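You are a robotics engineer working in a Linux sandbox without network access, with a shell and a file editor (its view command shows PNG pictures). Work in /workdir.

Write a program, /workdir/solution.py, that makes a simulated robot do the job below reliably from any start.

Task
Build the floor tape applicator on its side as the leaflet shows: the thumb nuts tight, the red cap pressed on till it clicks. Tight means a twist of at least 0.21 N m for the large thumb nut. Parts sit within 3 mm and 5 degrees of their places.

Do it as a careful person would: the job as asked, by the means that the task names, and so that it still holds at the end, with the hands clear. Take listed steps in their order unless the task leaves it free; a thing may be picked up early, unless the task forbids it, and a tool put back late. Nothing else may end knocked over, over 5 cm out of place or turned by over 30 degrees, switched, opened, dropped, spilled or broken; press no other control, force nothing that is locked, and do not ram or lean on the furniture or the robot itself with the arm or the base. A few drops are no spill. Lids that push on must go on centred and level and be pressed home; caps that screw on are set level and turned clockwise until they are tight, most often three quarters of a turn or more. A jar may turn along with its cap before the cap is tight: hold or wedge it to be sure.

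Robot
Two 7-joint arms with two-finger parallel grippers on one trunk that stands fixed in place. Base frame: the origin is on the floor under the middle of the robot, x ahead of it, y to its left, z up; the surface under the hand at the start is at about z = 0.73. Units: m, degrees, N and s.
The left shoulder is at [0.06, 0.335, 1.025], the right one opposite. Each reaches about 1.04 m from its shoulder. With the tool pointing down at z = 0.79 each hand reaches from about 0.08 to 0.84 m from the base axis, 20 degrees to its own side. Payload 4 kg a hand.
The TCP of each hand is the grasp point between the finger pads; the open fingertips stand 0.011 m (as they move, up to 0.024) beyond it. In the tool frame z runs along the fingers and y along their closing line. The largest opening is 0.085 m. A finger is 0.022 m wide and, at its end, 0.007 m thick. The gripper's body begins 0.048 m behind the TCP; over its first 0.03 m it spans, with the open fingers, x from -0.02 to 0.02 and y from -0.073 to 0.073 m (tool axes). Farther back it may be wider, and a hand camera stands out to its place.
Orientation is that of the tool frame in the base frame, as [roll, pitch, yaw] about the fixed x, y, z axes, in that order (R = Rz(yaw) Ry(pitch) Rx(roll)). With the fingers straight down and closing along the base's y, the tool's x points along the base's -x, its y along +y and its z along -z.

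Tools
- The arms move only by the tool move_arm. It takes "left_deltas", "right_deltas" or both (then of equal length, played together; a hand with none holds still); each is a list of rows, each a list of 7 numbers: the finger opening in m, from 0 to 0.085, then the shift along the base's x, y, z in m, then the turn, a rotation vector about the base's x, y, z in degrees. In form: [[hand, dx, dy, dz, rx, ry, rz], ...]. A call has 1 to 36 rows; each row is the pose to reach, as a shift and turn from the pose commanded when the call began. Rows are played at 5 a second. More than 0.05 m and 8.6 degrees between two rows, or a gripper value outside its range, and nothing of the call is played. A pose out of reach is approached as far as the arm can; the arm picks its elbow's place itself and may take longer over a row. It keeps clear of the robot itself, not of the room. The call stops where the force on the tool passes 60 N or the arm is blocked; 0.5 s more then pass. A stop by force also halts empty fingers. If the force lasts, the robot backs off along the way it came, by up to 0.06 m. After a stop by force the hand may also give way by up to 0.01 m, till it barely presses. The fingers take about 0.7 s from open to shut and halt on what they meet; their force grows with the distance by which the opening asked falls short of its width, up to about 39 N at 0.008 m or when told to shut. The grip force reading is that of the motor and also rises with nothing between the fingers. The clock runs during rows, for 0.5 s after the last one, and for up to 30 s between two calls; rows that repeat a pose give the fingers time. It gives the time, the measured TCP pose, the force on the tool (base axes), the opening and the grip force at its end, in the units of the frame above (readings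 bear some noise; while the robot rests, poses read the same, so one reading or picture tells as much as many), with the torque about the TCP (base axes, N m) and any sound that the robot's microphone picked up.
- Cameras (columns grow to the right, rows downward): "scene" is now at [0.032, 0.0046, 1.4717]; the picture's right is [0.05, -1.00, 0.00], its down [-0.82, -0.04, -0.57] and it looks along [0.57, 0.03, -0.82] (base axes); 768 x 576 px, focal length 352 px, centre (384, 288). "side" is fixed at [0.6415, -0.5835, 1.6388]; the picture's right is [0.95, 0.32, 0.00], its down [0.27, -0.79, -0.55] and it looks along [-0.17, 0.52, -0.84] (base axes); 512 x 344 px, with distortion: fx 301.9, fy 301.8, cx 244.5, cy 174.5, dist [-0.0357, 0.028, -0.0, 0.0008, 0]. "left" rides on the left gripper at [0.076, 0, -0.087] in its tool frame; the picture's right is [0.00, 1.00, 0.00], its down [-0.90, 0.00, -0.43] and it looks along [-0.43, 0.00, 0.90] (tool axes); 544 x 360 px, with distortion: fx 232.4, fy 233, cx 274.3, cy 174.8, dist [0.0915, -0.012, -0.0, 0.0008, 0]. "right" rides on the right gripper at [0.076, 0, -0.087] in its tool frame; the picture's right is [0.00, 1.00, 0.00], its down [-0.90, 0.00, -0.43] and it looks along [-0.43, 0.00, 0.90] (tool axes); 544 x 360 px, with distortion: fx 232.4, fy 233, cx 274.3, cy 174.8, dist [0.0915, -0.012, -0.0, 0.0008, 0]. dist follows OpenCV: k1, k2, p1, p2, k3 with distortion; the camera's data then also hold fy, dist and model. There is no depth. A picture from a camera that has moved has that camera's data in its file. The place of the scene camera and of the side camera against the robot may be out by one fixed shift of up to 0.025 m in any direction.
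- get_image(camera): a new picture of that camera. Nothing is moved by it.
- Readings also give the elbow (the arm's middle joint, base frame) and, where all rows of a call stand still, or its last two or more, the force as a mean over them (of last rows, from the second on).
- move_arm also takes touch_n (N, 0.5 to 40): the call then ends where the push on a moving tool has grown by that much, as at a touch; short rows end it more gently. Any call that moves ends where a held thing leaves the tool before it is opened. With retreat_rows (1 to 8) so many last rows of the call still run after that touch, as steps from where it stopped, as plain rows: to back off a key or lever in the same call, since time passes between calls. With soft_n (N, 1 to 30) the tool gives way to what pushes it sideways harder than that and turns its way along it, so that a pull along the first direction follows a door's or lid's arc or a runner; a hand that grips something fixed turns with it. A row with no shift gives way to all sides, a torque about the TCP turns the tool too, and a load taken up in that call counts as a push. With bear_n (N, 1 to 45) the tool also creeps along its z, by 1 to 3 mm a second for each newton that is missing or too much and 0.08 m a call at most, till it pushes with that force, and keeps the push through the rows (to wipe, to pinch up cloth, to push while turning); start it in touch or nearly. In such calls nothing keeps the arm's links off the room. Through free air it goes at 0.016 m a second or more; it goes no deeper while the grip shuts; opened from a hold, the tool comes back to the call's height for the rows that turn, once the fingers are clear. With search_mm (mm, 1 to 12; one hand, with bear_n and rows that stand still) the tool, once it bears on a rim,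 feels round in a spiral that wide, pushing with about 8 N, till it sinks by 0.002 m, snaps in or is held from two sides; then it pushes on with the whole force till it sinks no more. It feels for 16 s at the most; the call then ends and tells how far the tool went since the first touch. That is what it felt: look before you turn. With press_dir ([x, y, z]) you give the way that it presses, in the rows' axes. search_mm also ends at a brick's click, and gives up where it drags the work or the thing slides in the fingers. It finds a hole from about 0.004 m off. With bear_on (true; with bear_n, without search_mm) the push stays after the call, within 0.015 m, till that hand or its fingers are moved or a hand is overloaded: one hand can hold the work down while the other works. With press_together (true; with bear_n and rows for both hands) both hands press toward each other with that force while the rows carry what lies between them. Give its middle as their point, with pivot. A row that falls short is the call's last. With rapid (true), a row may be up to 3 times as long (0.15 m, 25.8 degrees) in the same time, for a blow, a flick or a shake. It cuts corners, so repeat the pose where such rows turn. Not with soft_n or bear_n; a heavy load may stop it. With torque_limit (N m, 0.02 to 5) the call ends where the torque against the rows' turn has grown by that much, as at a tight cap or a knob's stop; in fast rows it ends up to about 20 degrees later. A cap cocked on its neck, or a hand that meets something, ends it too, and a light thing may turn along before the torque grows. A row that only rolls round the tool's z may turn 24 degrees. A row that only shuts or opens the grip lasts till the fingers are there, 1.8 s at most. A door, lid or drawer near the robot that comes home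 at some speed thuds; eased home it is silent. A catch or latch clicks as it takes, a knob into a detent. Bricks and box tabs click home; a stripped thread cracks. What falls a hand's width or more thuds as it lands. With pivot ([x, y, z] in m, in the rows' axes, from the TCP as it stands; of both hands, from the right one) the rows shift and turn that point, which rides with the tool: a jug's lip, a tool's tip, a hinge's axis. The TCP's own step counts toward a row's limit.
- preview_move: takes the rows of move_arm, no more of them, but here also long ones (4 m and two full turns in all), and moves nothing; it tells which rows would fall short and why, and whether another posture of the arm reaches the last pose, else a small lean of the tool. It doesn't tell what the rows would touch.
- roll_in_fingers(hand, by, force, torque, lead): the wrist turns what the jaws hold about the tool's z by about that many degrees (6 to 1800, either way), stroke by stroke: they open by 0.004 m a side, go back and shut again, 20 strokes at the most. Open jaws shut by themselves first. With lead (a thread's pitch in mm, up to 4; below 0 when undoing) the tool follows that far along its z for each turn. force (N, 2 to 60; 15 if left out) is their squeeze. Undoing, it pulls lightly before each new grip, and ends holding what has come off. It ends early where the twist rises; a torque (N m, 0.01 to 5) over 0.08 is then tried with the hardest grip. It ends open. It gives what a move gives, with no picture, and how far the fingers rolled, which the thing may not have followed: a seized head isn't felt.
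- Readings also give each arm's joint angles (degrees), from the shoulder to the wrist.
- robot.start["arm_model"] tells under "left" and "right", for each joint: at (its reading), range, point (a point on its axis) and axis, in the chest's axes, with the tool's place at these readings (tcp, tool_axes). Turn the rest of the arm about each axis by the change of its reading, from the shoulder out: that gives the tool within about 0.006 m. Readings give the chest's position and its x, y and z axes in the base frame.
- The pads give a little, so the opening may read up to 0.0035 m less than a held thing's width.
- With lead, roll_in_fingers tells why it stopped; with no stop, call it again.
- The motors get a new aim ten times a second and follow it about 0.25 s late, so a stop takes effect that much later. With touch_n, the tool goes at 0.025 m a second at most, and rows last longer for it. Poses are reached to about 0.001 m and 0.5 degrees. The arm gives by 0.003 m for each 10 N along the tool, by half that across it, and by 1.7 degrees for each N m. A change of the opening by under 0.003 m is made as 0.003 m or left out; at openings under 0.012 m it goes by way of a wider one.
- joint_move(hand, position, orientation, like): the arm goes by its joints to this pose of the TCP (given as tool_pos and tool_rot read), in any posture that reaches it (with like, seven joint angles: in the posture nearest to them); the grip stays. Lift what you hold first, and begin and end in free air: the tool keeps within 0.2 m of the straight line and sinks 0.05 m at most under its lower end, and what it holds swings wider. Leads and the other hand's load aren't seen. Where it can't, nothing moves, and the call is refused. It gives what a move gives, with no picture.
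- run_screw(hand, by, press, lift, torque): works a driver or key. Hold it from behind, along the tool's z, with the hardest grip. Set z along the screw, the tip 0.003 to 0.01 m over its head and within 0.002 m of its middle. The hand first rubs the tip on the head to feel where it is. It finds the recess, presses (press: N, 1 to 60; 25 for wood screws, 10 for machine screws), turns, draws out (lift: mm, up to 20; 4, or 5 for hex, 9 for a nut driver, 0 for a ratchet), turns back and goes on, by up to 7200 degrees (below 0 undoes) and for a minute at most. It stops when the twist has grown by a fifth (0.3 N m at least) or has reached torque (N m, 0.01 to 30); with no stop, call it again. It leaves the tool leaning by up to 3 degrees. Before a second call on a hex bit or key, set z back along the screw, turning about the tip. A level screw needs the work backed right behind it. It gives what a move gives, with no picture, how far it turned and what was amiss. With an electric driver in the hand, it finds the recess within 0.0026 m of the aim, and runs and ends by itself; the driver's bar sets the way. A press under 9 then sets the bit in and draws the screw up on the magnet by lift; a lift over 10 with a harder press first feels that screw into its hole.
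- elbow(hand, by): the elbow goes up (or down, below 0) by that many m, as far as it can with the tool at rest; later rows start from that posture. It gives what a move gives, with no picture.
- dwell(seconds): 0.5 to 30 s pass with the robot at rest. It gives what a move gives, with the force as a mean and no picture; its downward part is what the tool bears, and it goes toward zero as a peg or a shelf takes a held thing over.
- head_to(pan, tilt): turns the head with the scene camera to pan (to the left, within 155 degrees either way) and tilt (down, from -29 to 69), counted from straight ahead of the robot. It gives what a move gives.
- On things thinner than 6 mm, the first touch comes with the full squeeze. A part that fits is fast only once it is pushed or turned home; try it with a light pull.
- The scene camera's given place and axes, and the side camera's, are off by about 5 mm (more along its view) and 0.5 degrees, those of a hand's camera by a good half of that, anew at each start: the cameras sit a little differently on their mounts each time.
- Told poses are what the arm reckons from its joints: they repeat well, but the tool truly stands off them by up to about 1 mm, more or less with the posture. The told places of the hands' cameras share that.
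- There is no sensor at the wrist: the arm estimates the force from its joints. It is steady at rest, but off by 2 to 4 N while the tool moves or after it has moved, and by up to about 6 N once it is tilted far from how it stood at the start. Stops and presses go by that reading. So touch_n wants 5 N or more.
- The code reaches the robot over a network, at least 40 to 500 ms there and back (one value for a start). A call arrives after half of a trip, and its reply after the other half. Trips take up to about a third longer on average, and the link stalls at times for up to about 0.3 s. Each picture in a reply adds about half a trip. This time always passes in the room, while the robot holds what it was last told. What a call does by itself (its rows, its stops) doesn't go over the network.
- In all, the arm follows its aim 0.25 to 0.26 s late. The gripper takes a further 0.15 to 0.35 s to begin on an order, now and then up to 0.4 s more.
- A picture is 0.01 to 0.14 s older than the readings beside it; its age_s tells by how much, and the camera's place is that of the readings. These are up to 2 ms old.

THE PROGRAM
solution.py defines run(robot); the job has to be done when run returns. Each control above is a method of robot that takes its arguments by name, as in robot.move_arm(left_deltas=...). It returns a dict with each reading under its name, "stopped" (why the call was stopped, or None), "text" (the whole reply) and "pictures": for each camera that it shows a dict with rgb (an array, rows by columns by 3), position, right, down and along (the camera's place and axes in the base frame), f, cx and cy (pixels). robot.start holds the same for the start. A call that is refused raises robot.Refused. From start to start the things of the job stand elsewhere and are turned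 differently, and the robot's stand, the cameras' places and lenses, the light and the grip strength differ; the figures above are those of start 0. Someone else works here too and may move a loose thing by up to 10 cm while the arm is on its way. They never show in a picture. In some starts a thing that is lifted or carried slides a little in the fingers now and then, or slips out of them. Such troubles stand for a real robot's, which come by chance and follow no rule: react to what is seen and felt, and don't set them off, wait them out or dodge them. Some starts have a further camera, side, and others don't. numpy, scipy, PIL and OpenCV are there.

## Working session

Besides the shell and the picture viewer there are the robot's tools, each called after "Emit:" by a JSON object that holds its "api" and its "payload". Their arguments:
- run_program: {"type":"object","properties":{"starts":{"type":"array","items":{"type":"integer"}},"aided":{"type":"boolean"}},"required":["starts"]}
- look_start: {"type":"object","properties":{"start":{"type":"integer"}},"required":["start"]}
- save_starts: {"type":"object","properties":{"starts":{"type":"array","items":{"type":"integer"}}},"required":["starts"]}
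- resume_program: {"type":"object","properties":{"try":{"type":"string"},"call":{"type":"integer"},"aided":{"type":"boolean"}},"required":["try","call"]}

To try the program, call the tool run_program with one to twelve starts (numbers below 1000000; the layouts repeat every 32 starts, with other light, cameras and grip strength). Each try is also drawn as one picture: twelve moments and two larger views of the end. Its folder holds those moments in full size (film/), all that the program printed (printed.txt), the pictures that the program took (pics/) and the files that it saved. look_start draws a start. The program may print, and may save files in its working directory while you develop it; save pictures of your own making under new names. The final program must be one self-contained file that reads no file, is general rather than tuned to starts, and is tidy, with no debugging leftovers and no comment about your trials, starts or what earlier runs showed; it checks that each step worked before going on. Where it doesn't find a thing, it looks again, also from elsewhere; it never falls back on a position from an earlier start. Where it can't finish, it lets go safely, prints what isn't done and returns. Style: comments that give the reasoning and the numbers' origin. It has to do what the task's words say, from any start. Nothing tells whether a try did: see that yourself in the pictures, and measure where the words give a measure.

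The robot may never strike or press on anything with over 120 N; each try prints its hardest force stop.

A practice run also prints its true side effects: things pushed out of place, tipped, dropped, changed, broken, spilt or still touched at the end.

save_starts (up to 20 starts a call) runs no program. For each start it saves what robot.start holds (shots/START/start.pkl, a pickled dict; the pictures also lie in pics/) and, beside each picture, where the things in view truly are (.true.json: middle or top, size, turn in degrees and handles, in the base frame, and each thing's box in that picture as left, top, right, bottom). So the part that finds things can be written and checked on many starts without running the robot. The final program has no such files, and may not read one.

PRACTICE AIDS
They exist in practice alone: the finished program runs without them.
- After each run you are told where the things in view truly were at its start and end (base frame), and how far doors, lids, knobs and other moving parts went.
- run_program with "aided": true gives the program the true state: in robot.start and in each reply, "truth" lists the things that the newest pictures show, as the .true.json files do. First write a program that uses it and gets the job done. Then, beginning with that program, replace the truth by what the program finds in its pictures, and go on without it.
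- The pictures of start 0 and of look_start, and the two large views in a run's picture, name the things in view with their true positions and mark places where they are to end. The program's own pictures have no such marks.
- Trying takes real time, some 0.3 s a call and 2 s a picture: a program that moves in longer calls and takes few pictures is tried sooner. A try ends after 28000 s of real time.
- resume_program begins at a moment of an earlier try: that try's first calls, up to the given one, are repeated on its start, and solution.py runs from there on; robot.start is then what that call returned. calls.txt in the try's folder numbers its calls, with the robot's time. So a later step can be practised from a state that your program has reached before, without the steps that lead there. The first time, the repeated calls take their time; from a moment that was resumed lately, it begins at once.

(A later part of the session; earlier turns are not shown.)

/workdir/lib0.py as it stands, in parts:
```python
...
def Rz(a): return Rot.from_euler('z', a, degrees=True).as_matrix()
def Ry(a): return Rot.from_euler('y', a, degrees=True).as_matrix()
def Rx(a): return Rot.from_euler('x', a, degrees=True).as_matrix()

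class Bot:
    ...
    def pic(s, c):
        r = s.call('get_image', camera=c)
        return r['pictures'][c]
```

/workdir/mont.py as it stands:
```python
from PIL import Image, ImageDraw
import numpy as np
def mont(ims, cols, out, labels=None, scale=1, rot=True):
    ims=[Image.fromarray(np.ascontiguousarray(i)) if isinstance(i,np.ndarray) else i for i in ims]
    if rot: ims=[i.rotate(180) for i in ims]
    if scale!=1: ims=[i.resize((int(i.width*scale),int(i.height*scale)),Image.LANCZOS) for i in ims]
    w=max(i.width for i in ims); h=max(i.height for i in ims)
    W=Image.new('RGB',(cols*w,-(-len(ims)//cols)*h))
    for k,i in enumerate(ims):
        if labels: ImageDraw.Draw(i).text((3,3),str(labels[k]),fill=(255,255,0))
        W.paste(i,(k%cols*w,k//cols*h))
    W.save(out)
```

Emit:
{"api": "run_program", "payload": {"starts": [0,1], "aided": true}}

```text
start 0: the program ran to its end; ended at 152 s after 102 calls; force stops 0; side effects: none; picture: runs/006_start0/film.png
truly, at the start (base frame, m): applicator wheel middle [0.72, 0.432, 0.743], turned -86.0 degrees; applicator wheel middle [0.682, 0.314, 0.748], turned -172.0 degrees; axle spacer middle [0.686, 0.247, 0.761], turned -58.0 degrees; pressure roller middle [0.442, -0.18, 0.777], turned 92.0 degrees; guide roller middle [0.381, -0.235, 0.777], turned 75.0 degrees; spool disc middle [0.578, -0.23, 0.75], turned -90.0 degrees; blue court tape roll middle [0.425, -0.363, 0.765], turned -4.0 degrees; spool hub middle [0.625, -0.384, 0.765], turned 79.0 degrees; applicator handle middle [0.573, 0.364, 0.777], turned -90.0 degrees; side frame middle [0.446, 0.345, 0.752], turned -90.0 degrees; steel washer middle [0.668, 0.005, 0.749], turned -90.0 degrees; steel washer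 middle [0.668, -0.05, 0.749], turned -90.0 degrees; steel washer middle [0.668, -0.105, 0.749], turned -90.0 degrees; large thumb nut middle [0.605, 0.039, 0.747], turned 105.0 degrees; large thumb nut middle [0.656, -0.215, 0.747], turned 109.0 degrees; large thumb nut middle [0.668, -0.301, 0.747], turned -90.0 degrees
truly, at the end (base frame, m): applicator wheel middle [0.72, 0.432, 0.743], turned -86.0 degrees; applicator wheel middle [0.682, 0.314, 0.748], turned -172.0 degrees; axle spacer middle [0.686, 0.247, 0.761], turned -58.0 degrees; pressure roller middle [0.442, -0.18, 0.777], turned 92.0 degrees; guide roller middle [0.381, -0.235, 0.777], turned 75.0 degrees; spool disc middle [0.578, -0.23, 0.75], turned -90.0 degrees; blue court tape roll middle [0.425, -0.363, 0.765], turned -4.0 degrees; spool hub middle [0.625, -0.384, 0.765], turned 79.0 degrees; applicator handle middle [0.573, 0.364, 0.777], turned -90.0 degrees; side frame middle [0.446, 0.345, 0.752], turned -90.0 degrees; steel washer middle [0.668, 0.005, 0.749], turned -90.0 degrees; steel washer middle [0.668, -0.05, 0.749], turned -90.0 degrees; steel washer middle [0.668, -0.105, 0.749], turned -90.0 degrees; large thumb nut middle [0.605, 0.039, 0.747], turned 105.0 degrees; large thumb nut middle [0.656, -0.215, 0.747], turned 109.0 degrees; large thumb nut middle [0.668, -0.301, 0.747], turned -90.0 degrees
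8999] [0. 0. 0.] [180.0, -0.1, 0.0] [29.6, 37.0, -8.8, 82.6, 6.1, 60.8, -39.6] [0.1, 0.6, -0.8]
left y225 [0.4909 0.0297 0.8996] [0. 0. 0.] [179.9, 0.1, 44.9] [36.4, 36.5, 2.9, 82.8, -2.1, 60.7, -77.9] [-0.4, 0.6, 0.2]
left y180 [0.4915 0.0309 0.9703] [0. 0. 0.] [-179.9, -0.3, 0.0] [29.3, 33.0, -9.4, 75.8, 5.7, 71.5, -39.0] [-0.5, 0.8, 0.9]
left y90 [0.4911 0.0302 0.9692] [0. 0. 0.] [179.9, 0.1, -89.6] [17.9, 36.3, -30.4, 74.9, 18.3, 73.7, 41.1] [-1.3, 0.3, 0.9]
left y0 [0.4907 0.0291 0.971 ] [0. 0. 0.] [-179.9, 0.3, 179.7] [7.9, 42.4, -53.1, 74.7, 33.6, 78.5, 120.4] [-0.1, 0.5, 0.6]
left t [0.5508 0.0907 0.8897] [0. 0. 0.] [-179.9, -0.4, 179.9] [0.9, 49.8, -49.9, 76.8, 37.9, 70.8, 127.1] [0.0, 1.2, 0.8]
left t [ 0.5509 -0.0299  0.89  ] [0. 0. 0.] [-179.9, 0.2, 179.9] [17.3, 55.8, -46.9, 60.9, 38.3, 77.1, 122.0] [-0.1, 0.5, 0.1]
left t [ 0.4517 -0.0305  0.8894] [0. 0. 0.] [-179.9, 0.2, 179.9] [16.6, 47.8, -49.5, 80.8, 37.4, 68.2, 109.5] [-0.5, 0.0, 1.5]
left t [0.4509 0.0898 0.8909] [0. 0. 0.] [-179.9, 0.0, -179.6] [-0.6, 40.8, -52.6, 96.2, 36.1, 61.5, 116.5] [-0.3, 0.9, 1.2]
left r [0.4915 0.0303 0.9194] [0. 0. 0.] [179.9, -25.4, 180.0] [10.9, 61.3, -51.9, 50.8, 25.0, 100.1, 130.6] [-0.8, 1.4, 0.7]
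left r [0.4902 0.0299 0.92  ] [0. 0. 0.] [179.7, 20.1, 179.7] [14.6, 34.1, -43.1, 98.9, 50.7, 52.5, 99.1] [0.5, -0.4, 0.9]
left r [0.4912 0.0295 0.9207] [0. 0. 0.] [155.4, 0.4, 179.9] [31.0, 51.7, -32.4, 61.1, 38.3, 95.0, 118.6] [-0.8, 0.3, -1.2]
left r [0.4911 0.0297 0.9201] [0. 0. 0.] [-155.4, 0.0, 179.9] [-11.8, 43.0, -56.4, 95.0, 19.7, 44.9, 136.1] [-1.2, 0.0, 1.5]
left g [0.3913 0.0309 0.9195] [0. 0. 0.] [-179.8, 0.1, -179.8] [12.6, 33.5, -45.1, 96.7, 26.5, 60.9, 113.6] [1.1, -0.1, 0.9]
left g [0.3913 0.0309 0.9195] [0. 0. 0.] [-179.8, 0.1, -179.8] [12.6, 33.5, -45.1, 96.7, 26.5, 60.9, 113.6] [0.8, 0.1, 0.9]
left g [0.3913 0.0309 0.9195] [0. 0. 0.] [-179.8, 0.1, -179.8] [12.6, 33.5, -45.1, 96.7, 26.5, 60.9, 113.6] [1.0, 0.2, 1.0]
right hand [ 0.4492 -0.0995  1.0304] [0. 0. 0.] [89.6, -0.2, 180.0] [-53.7, 101.0, -99.4, 115.0, 26.7, 32.6, 155.6] [-3.4, 0.8, -1.8]
right hand [ 0.4501 -0.0996  1.0299] [0. 0. 0.] [89.8, -0.1, 179.9] [-53.7, 100.9, -99.4, 114.8, 26.7, 32.7, 155.7] [-2.1, 0.8, -1.5]
right hand [ 0.4508 -0.1006  1.0303] [0. 0. 0.] [90.2, 0.5, -179.6] [-53.5, 100.7, -99.8, 114.2, 26.7, 33.8, 156.0] [-1.8, 1.3, -0.7]
right hand [ 0.4494 -0.0996  1.03  ] [0. 0. 0.] [90.3, 0.0, 179.9] [-53.8, 100.3, -99.4, 115.0, 26.8, 32.6, 155.4] [-0.9, -0.4, -2.5]

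start 1: the program ran to its end; ended at 142 s after 102 calls; force stops 0; side effects: none; picture: runs/006_start1/film.png
truly, at the start (base frame, m): applicator wheel middle [0.685, 0.322, 0.748], turned 119.0 degrees; applicator wheel middle [0.653, 0.23, 0.748], turned -90.0 degrees; axle spacer middle [0.63, -0.031, 0.761], turned -165.0 degrees; pressure roller middle [0.452, -0.315, 0.777], turned -90.0 degrees; guide roller middle [0.382, -0.141, 0.777], turned -174.0 degrees; spool disc middle [0.578, -0.33, 0.75], turned -90.0 degrees; blue court tape roll middle [0.429, -0.49, 0.765], turned -19.0 degrees; spool hub middle [0.578, -0.455, 0.765], turned -90.0 degrees; applicator handle middle [0.573, 0.264, 0.777], turned -90.0 degrees; side frame middle [0.446, 0.245, 0.752], turned -90.0 degrees; steel washer middle [0.668, -0.095, 0.749], turned -90.0 degrees; steel washer middle [0.668, -0.15, 0.749], turned -90.0 degrees; steel washer middle [0.668, -0.205, 0.749], turned -90.0 degrees; large thumb nut middle [0.608, -0.075, 0.747], turned 143.0 degrees; large thumb nut middle [0.672, -0.307, 0.747], turned 91.0 degrees; large thumb nut middle [0.694, -0.381, 0.747], turned -178.0 degrees
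truly, at the end (base frame, m): applicator wheel middle [0.685, 0.322, 0.748], turned 119.0 degrees; applicator wheel middle [0.653, 0.23, 0.748], turned -90.0 degrees; axle spacer middle [0.63, -0.031, 0.761], turned -165.0 degrees; pressure roller middle [0.452, -0.315, 0.777], turned -90.0 degrees; guide roller middle [0.382, -0.141, 0.777], turned -174.0 degrees; spool disc middle [0.578, -0.33, 0.75], turned -90.0 degrees; blue court tape roll middle [0.429, -0.49, 0.765], turned -19.0 degrees; spool hub middle [0.578, -0.455, 0.765], turned -90.0 degrees; applicator handle middle [0.573, 0.264, 0.777], turned -90.0 degrees; side frame middle [0.446, 0.245, 0.752], turned -90.0 degrees; steel washer middle [0.668, -0.095, 0.749], turned -90.0 degrees; steel washer middle [0.668, -0.15, 0.749], turned -90.0 degrees; steel washer middle [0.668, -0.205, 0.749], turned -90.0 degrees; large thumb nut middle [0.608, -0.075, 0.747], turned 143.0 degrees; large thumb nut middle [0.672, -0.307, 0.747], turned 91.0 degrees; large thumb nut middle [0.694, -0.381, 0.747], turned -178.0 degrees
 -11.0, 66.7, 8.2, 68.8, -48.0] [-2.0, -1.1, 0.7]
left y225 [ 0.4907 -0.0703  0.8996] [0. 0. 0.] [179.9, 0.0, 45.1] [43.0, 44.6, 0.4, 67.0, -0.3, 68.4, -87.7] [-2.8, 0.1, 0.4]
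left y180 [ 0.4912 -0.0698  0.9703] [0. 0. 0.] [-180.0, 0.0, -0.2] [38.1, 42.1, -10.0, 59.1, 6.8, 79.3, -46.6] [-0.9, 0.3, -0.1]
left y90 [ 0.4909 -0.0701  0.9699] [0. 0. 0.] [-179.7, 0.0, -90.0] [29.5, 44.8, -30.6, 58.9, 21.6, 81.0, 34.2] [-0.4, -0.5, 0.0]
left y0 [ 0.4912 -0.0699  0.9699] [0. 0. 0.] [179.8, -0.1, 179.8] [22.9, 50.0, -50.1, 57.8, 36.1, 85.9, 116.6] [-1.3, -0.1, -0.3]
left t [ 0.5511 -0.0102  0.8896] [0. 0. 0.] [179.9, -0.1, -179.7] [14.5, 55.1, -48.1, 63.7, 38.9, 76.4, 121.9] [-1.9, -1.1, 1.1]
left t [ 0.5515 -0.1297  0.8915] [0. 0. 0.] [-179.9, 0.4, -179.7] [31.8, 64.2, -44.6, 37.8, 39.5, 87.0, 122.4] [-2.5, -1.2, 0.5]
left t [ 0.4509 -0.1292  0.8897] [0. 0. 0.] [180.0, 0.2, 179.9] [30.0, 55.4, -47.6, 62.4, 38.8, 76.7, 107.8] [0.2, -2.0, -0.6]
left t [ 0.4505 -0.0116  0.8885] [0. 0. 0.] [179.9, -0.4, 179.8] [14.1, 47.0, -50.2, 83.3, 37.1, 67.6, 110.5] [-2.4, -2.1, 1.9]
left r [ 0.4904 -0.0699  0.9209] [0. 0. 0.] [-179.9, -24.9, 179.9] [26.0, 68.4, -50.7, 28.6, 26.8, 108.6, 128.7] [-1.7, 1.1, 1.4]
left r [ 0.4915 -0.0703  0.9198] [0. 0. 0.] [180.0, 19.8, -179.8] [27.4, 42.4, -41.6, 83.3, 51.2, 61.6, 96.2] [-2.0, -1.2, -0.1]
left r [ 0.4913 -0.0695  0.9201] [0. 0. 0.] [155.4, 0.1, 179.9] [45.4, 62.6, -21.7, 33.2, 33.0, 106.7, 124.6] [-1.9, -0.5, 0.5]
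left r [ 0.4906 -0.0702  0.9196] [0. 0. 0.] [-155.3, 0.1, 179.9] [6.8, 43.3, -44.8, 85.9, 14.1, 44.4, 133.0] [-1.3, 0.8, 0.6]
left g [ 0.391  -0.0698  0.9203] [0. 0. 0.] [179.9, 0.1, 179.9] [31.3, 39.0, -33.4, 81.4, 22.4, 66.3, 112.2] [-1.5, -0.4, 0.2]
left g [ 0.391  -0.0698  0.9202] [0. 0. 0.] [179.9, 0.1, 179.9] [31.3, 39.0, -33.4, 81.4, 22.4, 66.3, 112.2] [-1.5, -0.5, 0.2]
left g [ 0.391  -0.0698  0.9202] [0. 0. 0.] [179.9, 0.1, 179.9] [31.3, 39.0, -33.4, 81.4, 22.4, 66.3, 112.2] [-1.5, -0.5, 0.2]
right hand [ 0.4493 -0.1006  1.0295] [0. 0. 0.] [89.9, -0.4, 179.8] [-54.1, 100.0, -98.5, 115.1, 24.8, 32.2, 157.2] [3.5, 1.7, -3.9]
right hand [ 0.4506 -0.1001  1.0296] [0. 0. 0.] [89.8, 0.1, 179.8] [-54.0, 100.2, -98.6, 114.9, 25.0, 32.3, 157.5] [3.3, 1.2, -4.1]
right hand [ 0.4497 -0.1006  1.0304] [0. 0. 0.] [90.3, 0.2, -179.6] [-53.8, 99.6, -98.8, 114.5, 24.9, 33.1, 157.3] [2.9, 1.7, -4.8]
right hand [ 0.4507 -0.0995  1.03  ] [0. 0. 0.] [89.8, 0.1, 179.8] [-53.9, 100.1, -98.6, 114.9, 25.1, 32.2, 157.4] [2.9, 0.3, -3.9]
```

```bash
cd /workdir; ls runs
```

```text
002_start0
003_start0
004_start0
005_start0
005_start1
006_start0
006_start1
```

```bash
cd /workdir; head -3 runs/006_start0/printed.txt; ls runs/006_start0/pics | tail -14; python3 -c "
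import pickle,glob
from mont import *
S=pickle.load(open('runs/006_start0/survey.pkl','rb'))
print(len(S))
ims=[Image.fromarray(s['pic']['rgb']).rotate(90,expand=True) for s in S[-4:]]
mont(ims,4,'v/a.png',None,1.3,rot=False)
mont([s['pic']['rgb'] for s in S if s['tag']=='g'],3,'v/b.png',None,1.0)
"
```

```text
['stopped', 'text', 'taken', 'truth', 'pictures']
right y0 [0.491  0.029  0.9003] [0. 0. 0.] [179.9, 0.1, 180.0] [19.7, 47.3, -40.3, 73.1, 30.3, 70.1, 119.2] [-2.8, -0.4, -1.1]
right y45 [0.491  0.0305 0.8993] [0. 0. 0.] [-179.9, 0.0, 135.1] [24.7, 44.8, -29.5, 72.8, 22.0, 68.0, 79.8] [-0.9, 0.6, -1.1]
104_left.json
104_left.png
109_scene.json
109_scene.png
110_side.json
110_side.png
113_right.json
113_right.png
117_right.json
117_right.png
120_right.json
120_right.png
124_right.json
124_right.png
44
```

View /workdir/v/a.png

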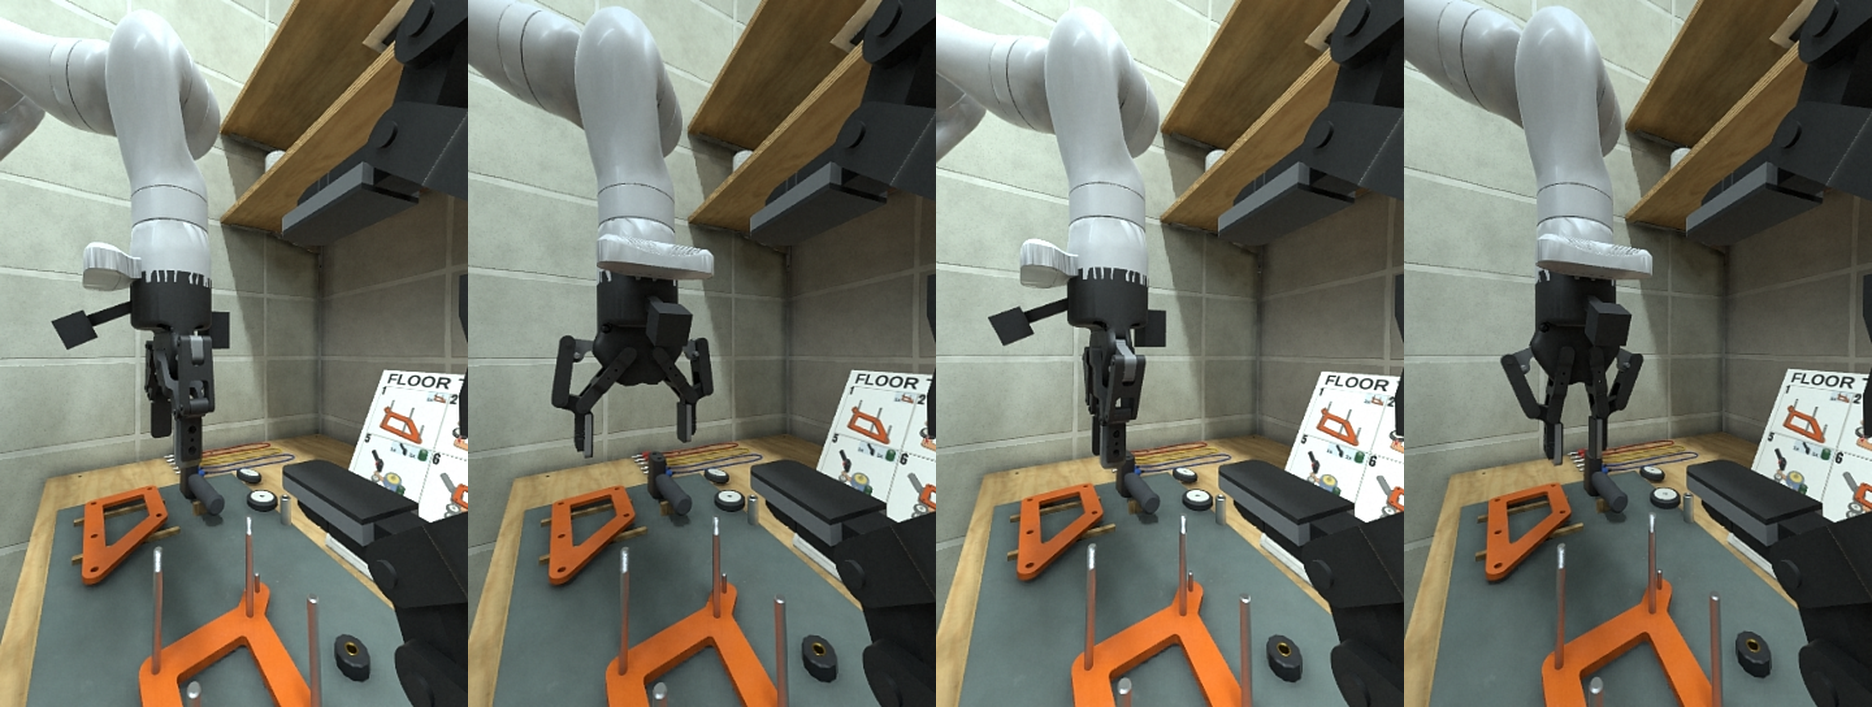

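View /workdir/v/b.png

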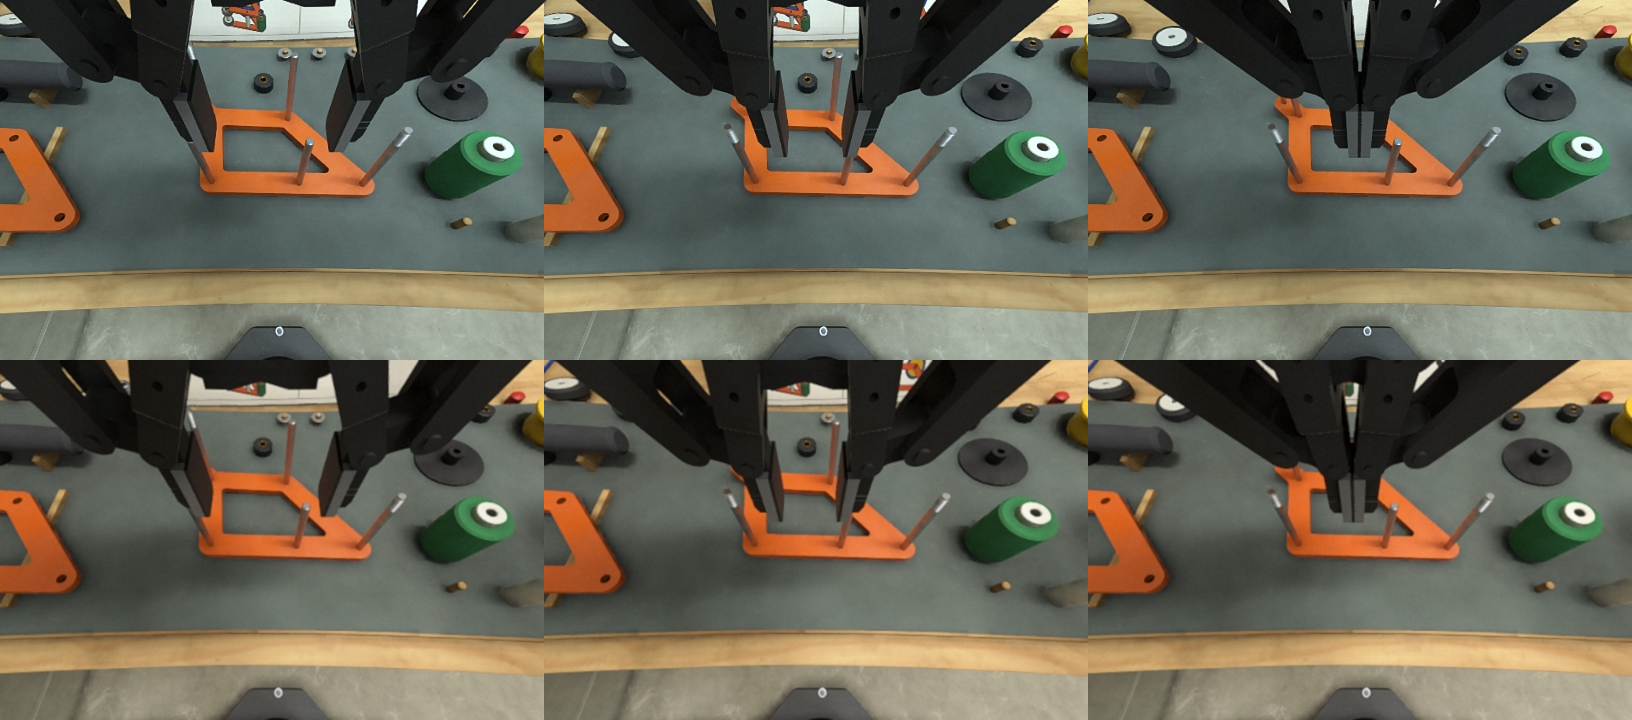

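```bash
cd /workdir; cat > vis0.py <<'E'
import numpy as np, cv2, pickle
from scipy.spatial.transform import Rotation as Rot
from scipy.optimize import least_squares
from scipy import ndimage
class View:
    def __init__(s, pic, mount=np.zeros(6)):
        s.rgb = pic['rgb']; s.pic=pic
        s.R0 = Rot.from_matrix(np.column_stack([pic['right'], pic['down'], pic['along']])).as_matrix()
        s.p0 = np.array(pic['position'], float)
        s.f = np.array([pic['f'], pic.get('fy', pic['f'])]); s.c = np.array([pic['cx'], pic['cy']],float)
        s.dist = np.array(pic.get('dist', np.zeros(5)), float)
        s.mount(mount)
    def mount(s, m):
        s.p = s.p0 + s.R0 @ m[:3]; s.R = s.R0 @ Rot.from_rotvec(m[3:6]).as_matrix()
    def project(s, P):
        q = (np.asarray(P) - s.p) @ s.R
        z = np.maximum(q[..., 2], 1e-3)
        x, y = q[..., 0] / z, q[..., 1] / z
        k1, k2, p1, p2, k3 = s.dist
        r2 = np.minimum(x * x + y * y, 3.0)
        k = 1 + r2 * (k1 + r2 * (k2 + r2 * k3))
        return np.stack([x * k + 2 * p1 * x * y + p2 * (r2 + 2 * x * x), y * k + p1 * (r2 + 2 * y * y) + 2 * p2 * x * y], -1) * s.f + s.c
    def ray(s, uv):
        K = np.array([[s.f[0], 0, s.c[0]], [0, s.f[1], s.c[1]], [0, 0, 1]])
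        xy = cv2.undistortPointsIter(np.asarray(uv, float).reshape(-1, 1, 2), K, s.dist, None, None, (3, 30, 1e-9))[:, 0]
        d = np.column_stack([xy, np.ones(len(xy))]) @ s.R.T
        return d / np.linalg.norm(d, axis=1)[:, None]
    def ortho(s, c, z, half, res, img=None):
        a = np.arange(-half[0], half[0], res); b = np.arange(-half[1], half[1], res)
        X, Y = np.meshgrid(c[0] - a, c[1] - b, indexing='ij')
        uv = s.project(np.stack([X, Y, np.full_like(X, z)], -1)).astype(np.float32)
        return cv2.remap(s.rgb if img is None else img, uv[..., 0], uv[..., 1], cv2.INTER_CUBIC)
E
python3 -c "
from vis0 import *
from mont import *
S=pickle.load(open('runs/006_start0/survey.pkl','rb'))
for s in S[::6]:
    v=View(s['pic']); print(s['hand'],(s['rot'].T@(v.p-s['pos'])).round(4), Rot.from_matrix(s['rot'].T@v.R).as_rotvec(degrees=True).round(2))
S4=pickle.load(open('runs/004_start0/survey.pkl','rb'))
a=View(S[9]['pic']).ortho((0.5,0.03),0.748,(0.11,0.15),0.00033)
b=View(S4[24]['pic']).ortho((0.446,0.345),0.756,(0.11,0.15),0.00033)
for im in (a,b):
    for k in range(0,1000,30):
        im[k:k+1,::4]=255; im[::4,k:k+1]=255
mont([a,b],2,'v/a.png',rot=False)
"
```

```text
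right [ 0.0762  0.0005 -0.0861] [-19.89 -20.12  88.43]
right [ 0.0765  0.0004 -0.0863] [-20.09 -19.92  88.67]
right [ 0.0769 -0.0005 -0.0859] [-20.16 -20.    88.41]
right [ 0.0762  0.0001 -0.0866] [-19.9  -20.1   88.48]
left [ 0.0771 -0.0005 -0.0871] [-19.97 -19.85  88.66]
left [ 0.0768 -0.0009 -0.087 ] [-19.88 -20.15  88.43]
left [ 0.0766  0.0003 -0.0866] [-19.72 -20.22  88.4 ]
right [ 0.0766  0.0003 -0.0861] [-19.97 -20.09  88.32]
```

View /workdir/v/a.png

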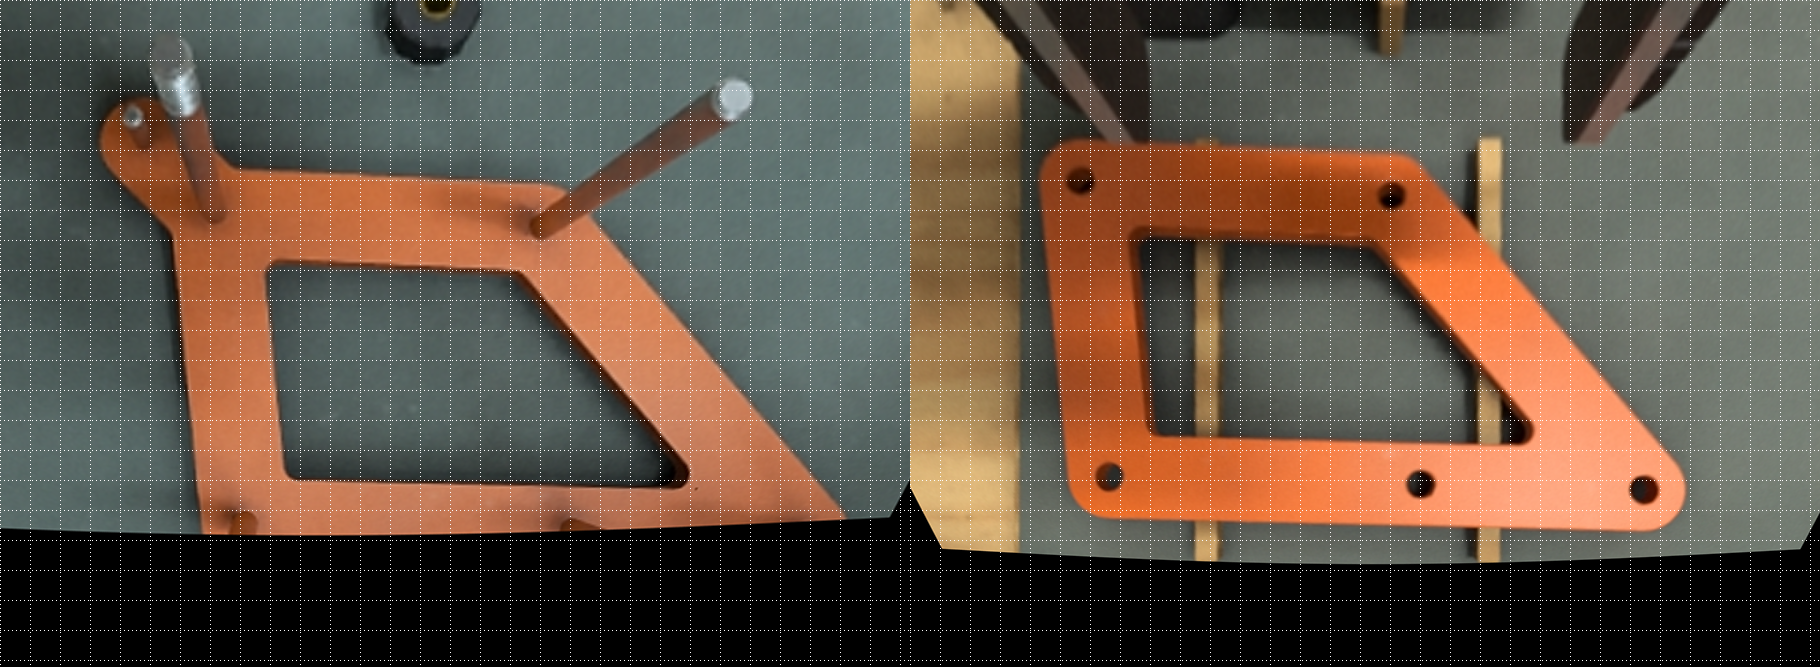

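```bash
cd /workdir; cat > ba0.py <<'E'
from vis0 import *
import sys
def orange(rgb):
    f=rgb.astype(np.float32); return (f[...,0]-0.5*f[...,1]-0.5*f[...,2])
def outline(g):
    """g: dict geometry -> pts(N,2), normals(N,2)"""
    pts=[];nrm=[]
    C=[np.array([0,0.]),np.array([g[0],0]),g[1:3],g[3:5]]; r=g[5]
    W=g[6:14].reshape(4,2)
    for i in range(4):
        a,b=C[i],C[(i+1)%4]; t=(b-a)/np.linalg.norm(b-a); n=np.array([t[1],-t[0]])
        s=np.linspace(0.2 if i==3 else 0.03,0.8 if i==2 else 0.97,30)
        pts.append(a+np.outer(s,b-a)+r*n); nrm.append(np.tile(n,(30,1)))
        if i!=2:
            c=C[(i+2)%4]; t2=(c-b)/np.linalg.norm(c-b); n2=np.array([t2[1],-t2[0]])
            a0=np.arctan2(n[1],n[0]); a1=a0+(np.arctan2(n2[1],n2[0])-a0)%(2*np.pi)
            an=np.linspace(a0,a1,8); N=np.column_stack([np.cos(an),np.sin(an)]); pts.append(b+r*N); nrm.append(N)
        a,b=W[i],W[(i+1)%4]; t=(b-a)/np.linalg.norm(b-a); n=-np.array([t[1],-t[0]])
        s=np.linspace(0.15,0.85,20); pts.append(a+np.outer(s,b-a)); nrm.append(np.tile(n,(20,1)))
    L=g[14:16]; an=np.radians(np.linspace(50,220,12)); N=np.column_stack([np.cos(an),np.sin(an)]); pts.append(L+g[16]*N); nrm.append(N)
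    return np.vstack(pts),np.vstack(nrm)
g0=np.array([0.18,0.0925,0.097,-0.012,0.1,0.014, 0.014,0.015,0.146,0.015,0.086,0.083,0.005,0.085,-0.035,0.122,0.014])
def world(pose,g):
    p,n=outline(g); c,s=np.cos(pose[3]),np.sin(pose[3]); M=np.array([[c,-s],[s,c]])
    P=np.column_stack([p@M.T+pose[:2],np.full(len(p),pose[2])]); N=np.column_stack([n@M.T,np.zeros(len(p))]); return P,N
def measure(v,P,N,rng):
    uv=v.project(P); T=np.cross(N,[0,0,1.]); t=v.project(P+1e-4*T)-uv; t/=np.linalg.norm(t,axis=1)[:,None]
    n=np.column_stack([t[:,1],-t[:,0]]); n*=np.sign(((v.project(P+1e-4*N)-uv)*n).sum(1))[:,None]
    k=np.arange(-rng-3,rng+3.01,0.25); q=(uv[:,None]+k[None,:,None]*n[:,None]).astype(np.float32)
    pr=cv2.remap(v.o,q[...,0],q[...,1],cv2.INTER_CUBIC)
    gr=-ndimage.gaussian_filter1d(pr,3,axis=1,order=1)*4; gr[:,:12]=0; gr[:,-12:]=0
    j=gr.argmax(1).clip(1,len(k)-2); i=np.arange(len(j)); a,b,c=gr[i,j-1],gr[i,j],gr[i,j+1]
    off=k[j]+0.25*0.5*(a-c)/np.minimum(a-2*b+c,-1e-6)
    ok=(b>15)&(((v.p-P)*N).sum(1)<0)&(uv>6).all(1)&(uv<[538,354]).all(1)&(abs(off)<rng-0.3)
    return uv+off[:,None]*n,n,ok
if __name__=='__main__':
  for run,y0 in (('006_start0',0.1),('006_start1',0.0)):
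   SS=pickle.load(open(f'runs/{run}/survey.pkl','rb'))
   for hand in ('right','left'):
    S=[s for s in SS if s['hand']==hand and s['tag'] not in('hand','g')]
    V=[View(s['pic']) for s in S]
    for v in V: v.o=orange(v.rgb)
    x=np.r_[0.438,y0,0.748,np.radians(-91.5),np.zeros(6),g0]
    for it,rng in enumerate((12,8,5,3,2,2)):
        for v in V: v.mount(x[4:10])
        P,N=world(x[:4],x[10:]); M=[measure(v,P,N,rng) for v in V]
        def res(x):
            P,N=world(x[:4],x[10:]); r=[]
            for v,(e,n,ok) in zip(V,M):
                v.mount(x[4:10]); r.append(((v.project(P)-e)*n).sum(1)[ok])
            return np.r_[np.concatenate(r),(x[10:]-g0)*(3000 if it<2 else 10)]
        o=least_squares(res,x,loss='soft_l1',f_scale=0.4,x_scale=1e-3); x=o.x
    np.set_printoptions(precision=2,suppress=True,linewidth=200)
    print(run,hand,'n',len(o.fun),'med',np.median(abs(o.fun)).round(3),'pose',x[:3]*1e3,np.degrees(x[3]).round(2),'mount',x[4:7]*1e3,np.degrees(x[7:10]))
    print('  g',x[10:]*1e3)
    P,N=world(x[:4],x[10:]); out=[]
    for v,(e,n,ok) in zip(V,M):
        v.mount(x[4:10]); f=lambda d:((v.project(P+d)-e)*n).sum(1)[ok]
        o=least_squares(f,np.zeros(3),loss='soft_l1',f_scale=0.3,x_scale=1e-3); out.append(np.r_[o.x*1e3,np.median(abs(o.fun))])
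    print(np.array(out).T)
E
python3 ba0.py
```

```text
006_start0 right n 2415 med 0.096 pose [438.41  99.72 752.77] -91.33 mount [ 1.24 -0.91  0.94] [ 0.03 -0.02 -0.03]
  g [179.48  92.44  96.62 -12.27  99.13  14.37  12.22  13.87 147.9   14.07  86.16  82.83   3.48  84.85 -35.65 121.48  13.98]
[[ 0.11  0.03 -0.14 -0.06 -0.03  0.04 -0.04  0.29  0.1  -0.28  0.17  0.06 -0.22 -0.28 -0.04  0.22 -0.15]
 [ 0.07 -0.   -0.02 -0.01  0.11 -0.08  0.01  0.01 -0.28  0.15  0.14  0.14 -0.08  0.05 -0.12 -0.16  0.05]
 [-0.31  0.19  0.12  0.05 -0.05 -0.3  -0.23  0.34 -0.11  0.33 -0.21 -0.03  0.32 -0.4   0.06 -0.37  0.39]
 [ 0.06  0.05  0.05  0.04  0.04  0.04  0.06  0.05  0.07  0.05  0.04  0.05  0.06  0.05  0.07  0.05  0.05]]
006_start0 left n 2322 med 0.093 pose [438.69  99.86 752.41] -91.4 mount [-1.64  1.1  -3.54] [-0.04  0.19  0.03]
  g [179.34  92.42  96.54 -12.35  99.15  14.53  12.35  14.02 147.18  14.29  86.1   82.53   3.82  84.61 -35.49 121.28  14.17]
[[-0.05  0.18  0.05 -0.1  -0.03 -0.02  0.01  0.08 -0.06 -0.18  0.1   0.2  -0.15 -0.13  0.02  0.24 -0.37]
 [ 0.06  0.1   0.1  -0.12 -0.22  0.14 -0.12  0.13 -0.01  0.03  0.08  0.02  0.04 -0.17  0.06  0.02 -0.06]
 [-0.08 -0.25 -0.21 -0.11  0.43 -0.03  0.31 -0.43  0.16  0.01 -0.09 -0.07  0.26  0.34  0.17 -0.21  0.08]
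 [ 0.05  0.05  0.07  0.06  0.09  0.06  0.07  0.06  0.05  0.07  0.06  0.06  0.07  0.07  0.06  0.06  0.06]]
006_start1 right n 2384 med 0.107 pose [438.48  -0.08 752.41] -91.3 mount [-0.14 -2.61  0.28] [0.01 0.01 0.01]
  g [179.09  92.24  96.45 -12.41  99.06  14.73  12.26  14.1  147.22  14.22  86.06  82.4    3.52  84.46 -35.76 121.34  14.24]
[[-0.02 -0.08  0.18 -0.05 -0.34  0.05  0.06 -0.08  0.05  0.03 -0.16  0.21  0.21  0.03 -0.26  0.02 -0.03]
 [-0.17  0.13  0.08 -0.18  0.03 -0.18 -0.12  0.04 -0.02  0.05 -0.16  0.09  0.12  0.09 -0.02 -0.03 -0.12]
 [ 0.02 -0.04 -0.1  -0.16 -0.08 -0.11  0.05  0.1  -0.05  0.11  0.04  0.06  0.01  0.1   0.24 -0.32  0.28]
 [ 0.06  0.06  0.06  0.08  0.07  0.05  0.08  0.1   0.07  0.07  0.06  0.06  0.09  0.08  0.06  0.05  0.08]]
006_start1 left n 2386 med 0.122 pose [438.79  -0.16 752.28] -91.41 mount [ 2.18  1.94 -2.32] [0.16 0.17 0.07]
  g [178.97  92.1   96.3  -12.44  98.97  14.88  12.69  13.89 146.78  14.21  85.64  82.64   3.82  84.66 -35.96 121.4   14.2 ]
[[-0.05 -0.17 -0.12  0.28 -0.16  0.04  0.17 -0.13  0.26 -0.13  0.03  0.15  0.14 -0.14 -0.22  0.09  0.05]
 [ 0.06  0.17 -0.01  0.03  0.11 -0.02  0.06 -0.05 -0.05 -0.09 -0.04  0.05 -0.08 -0.19 -0.13  0.1  -0.01]
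 [-0.08 -0.22  0.11 -0.03 -0.17 -0.28  0.27  0.08  0.21  0.57  0.15 -0.09 -0.11  0.38  0.02 -0.27  0.02]
 [ 0.08  0.08  0.09  0.07  0.09  0.08  0.12  0.09  0.09  0.13  0.1   0.07  0.11  0.08  0.08  0.07  0.1 ]]
```

```bash
cd /workdir; cat > t1.py <<'E'
from vis0 import *
np.set_printoptions(precision=2,suppress=True,linewidth=200)
DOWN=np.diag([-1.,1,-1]); Rz=lambda a:Rot.from_euler('z',a,degrees=True).as_matrix(); Ry=lambda a:Rot.from_euler('y',a,degrees=True).as_matrix(); Rx=lambda a:Rot.from_euler('x',a,degrees=True).as_matrix()
for run,st,y0 in (('006_start0',0,0.03),('006_start1',1,-0.07)):
  SS=pickle.load(open(f'runs/{run}/survey.pkl','rb')); d=pickle.load(open(f'shots/{st}/start.pkl','rb'))
  for h in ('right','left'):
    S=[s for s in SS if s['hand']==h and s['tag'] not in('hand','g')]
    m=np.array([np.r_[s['rot'].T@(View(s['pic']).p-s['pos'])*1e3,Rot.from_matrix(s['rot'].T@View(s['pic']).R).as_rotvec(degrees=True)] for s in S])
    print(h,m.mean(0),m.std(0))
    if h=='left': continue
    c=np.array([0.491,y0,0])
    T=[(c+[0,0,.9],Rz(-y)@DOWN) for y in (0,45,90,135,180,225)]+[(c+[0,0,.97],Rz(-y)@DOWN) for y in (180,90,0)]+[(c+[a,b,.89],DOWN) for a,b in ((0.06,0.06),(0.06,-0.06),(-0.04,-0.06),(-0.04,0.06))]+[(c+[0,0,.92],R@DOWN) for R in (Ry(25), Ry(-20), Rx(25), Rx(-25))]
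    rp=np.array(d['right_tool_pos']); rR=Rot.from_euler('xyz',d['right_tool_rot'],degrees=True).as_matrix(); cp,cR=rp.copy(),rR.copy()
    M=Rot.from_rotvec(m.mean(0)[3:],degrees=True).as_matrix(); o=[]
    for s,(p,R) in zip(S,T):
        cp=cp+p-rp; cR=R@rR.T@cR; rp,rR=s['pos'],s['rot']; v=View(s['pic'])
        Rt=v.R@M.T; pt=v.p-Rt@m.mean(0)[:3]*1e-3
        o.append(np.r_[(rp-cp)*1e3,(pt-cp)*1e3,Rot.from_matrix(rR@cR.T).as_rotvec(degrees=True),Rot.from_matrix(Rt@cR.T).as_rotvec(degrees=True)])
    o=np.array(o); print(o.mean(0)); print(o.std(0))
E
python3 t1.py
```

```text
right [ 76.31   0.28 -86.22 -19.95 -20.04  88.48] [0.59 0.48 0.32 0.15 0.16 0.1 ]
[-0.15 -0.15 -0.09 -0.09 -0.21 -0.11  0.01  0.01 -0.05 -0.1  -0.02 -0.05]
[0.29 0.4  0.29 0.18 0.3  0.3  0.12 0.16 0.16 0.09 0.11 0.12]
left [ 76.8   -0.56 -86.62 -19.94 -20.08  88.47] [0.32 0.44 0.39 0.13 0.16 0.11]
right [ 76.29   0.17 -86.27 -20.   -20.01  88.38] [0.25 0.34 0.26 0.1  0.08 0.08]
[-0.48 -0.04  0.01 -0.42 -0.04  0.02  0.01  0.03 -0.07  0.01 -0.   -0.06]
[0.31 0.34 0.3  0.3  0.3  0.27 0.14 0.14 0.14 0.1  0.11 0.11]
left [ 76.89  -0.72 -86.68 -19.99 -19.99  88.41] [0.16 0.35 0.29 0.08 0.07 0.08]
```

```bash
cd /workdir; cat > meas.py <<'E'
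from ba0 import *
from mont import *
np.set_printoptions(precision=2,suppress=True,linewidth=200)
MT={('0','right'):[1.24,-.91,.94,.03,-.02,-.03],('0','left'):[-1.64,1.1,-3.54,-.04,.19,.03],('1','right'):[-.14,-2.61,.28,.01,.01,.01],('1','left'):[2.18,1.94,-2.32,.16,.17,.07]}
def load(run,name='survey.pkl'):
    V=[]
    for s in pickle.load(open(f'runs/{run}/{name}','rb')):
        m=np.array(MT[run[-1],s['hand']]); v=View(s['pic'],np.r_[m[:3]*1e-3,np.radians(m[3:])]); v.tag=s['tag']; v.hand=s['hand']; v.s=s; V.append(v)
    return V
def circ(c,r,n=32):
    a=np.arange(n)*2*np.pi/n; N=np.column_stack([np.cos(a),np.sin(a),0*a]); return np.array(c)+r*N,N
def edges(v,P,N,rng):
    uv=v.project(P); T=np.cross(N,[0,0,1.]); t=v.project(P+1e-4*T)-uv; t/=np.linalg.norm(t,axis=1)[:,None]
    n=np.column_stack([t[:,1],-t[:,0]]); n*=np.sign(((v.project(P+1e-4*N)-uv)*n).sum(1))[:,None]
    k=np.arange(-rng-3,rng+3.01,0.25); q=(uv[:,None]+k[None,:,None]*n[:,None]).astype(np.float32)
    pr=cv2.remap(v.rgb.astype(np.float32),q[...,0],q[...,1],cv2.INTER_CUBIC)
    gr=np.linalg.norm(ndimage.gaussian_filter1d(pr,2,axis=1,order=1),axis=2)*4; gr[:,:12]=0; gr[:,-12:]=0
    j=gr.argmax(1).clip(1,len(k)-2); i=np.arange(len(j)); a,b,c=gr[i,j-1],gr[i,j],gr[i,j+1]
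    off=k[j]+0.25*0.5*(a-c)/np.minimum(a-2*b+c,-1e-6)
    ok=(b>6)&(uv>6).all(1)&(uv<[538,354]).all(1)&(abs(off)<rng-0.3)
    return uv+off[:,None]*n,n,ok
def fitc(V,c,r,rngs=(4,3,2,1.5),fixz=False):
    x=np.r_[c,r]
    for rng in rngs:
        M=[edges(v,*circ(x[:3],x[3]),rng) for v in V]
        f=lambda x:np.concatenate([((v.project(circ(x[:3],x[3])[0])-e)*n).sum(1)[ok] for v,(e,n,ok) in zip(V,M)]+[[(x[2]-c[2])*(1e5 if fixz else 0)]])
        o=least_squares(f,x,loss='cauchy',f_scale=0.3,x_scale=1e-3); x=o.x
    return x,np.median(abs(o.fun))
def crop(v,c,half=40,sc=5,draw=()):
    u=v.project(np.array(c)); 
    M=np.array([[sc,0,sc*(half-u[0])],[0,sc,sc*(half-u[1])]]); im=cv2.warpAffine(v.rgb,M,(2*half*sc,2*half*sc),flags=cv2.INTER_CUBIC)
    for P in draw:
        for q in v.project(P)@M[:,:2].T+M[:,2]: cv2.circle(im,tuple(int(round(t)) for t in q),1,(0,255,0),-1)
    return im
def inview(v,c,m=10):
    u=v.project(np.array(c)); return (u>m).all() and u[0]<544-m and u[1]<360-m and not(u[1]>205 and abs(u[0]-272)>75)
E
cat > t2.py <<'E'
from meas import *
V=[v for v in load('006_start0') if v.tag!='g']
A=np.array([0.4385,0.0998,0])
ims=[]
for nm,(u,w,z) in dict(A=(0,0,.852),G=(.104,-.002,.838),P=(.18,-.004,.852),S=(.095,.095,.85),H=(-.01,.1,.852),L=(-.033,.122,.768)).items():
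    c=A+[w,-u,z]
    for i in (10,11,1,38,39): ims.append(crop(V[i%len(V)],c,25,5,[circ(c,.004,12)[0]]))
mont(ims,5,'v/a.png')
E
python3 t2.py
```

```text
(no output)
```

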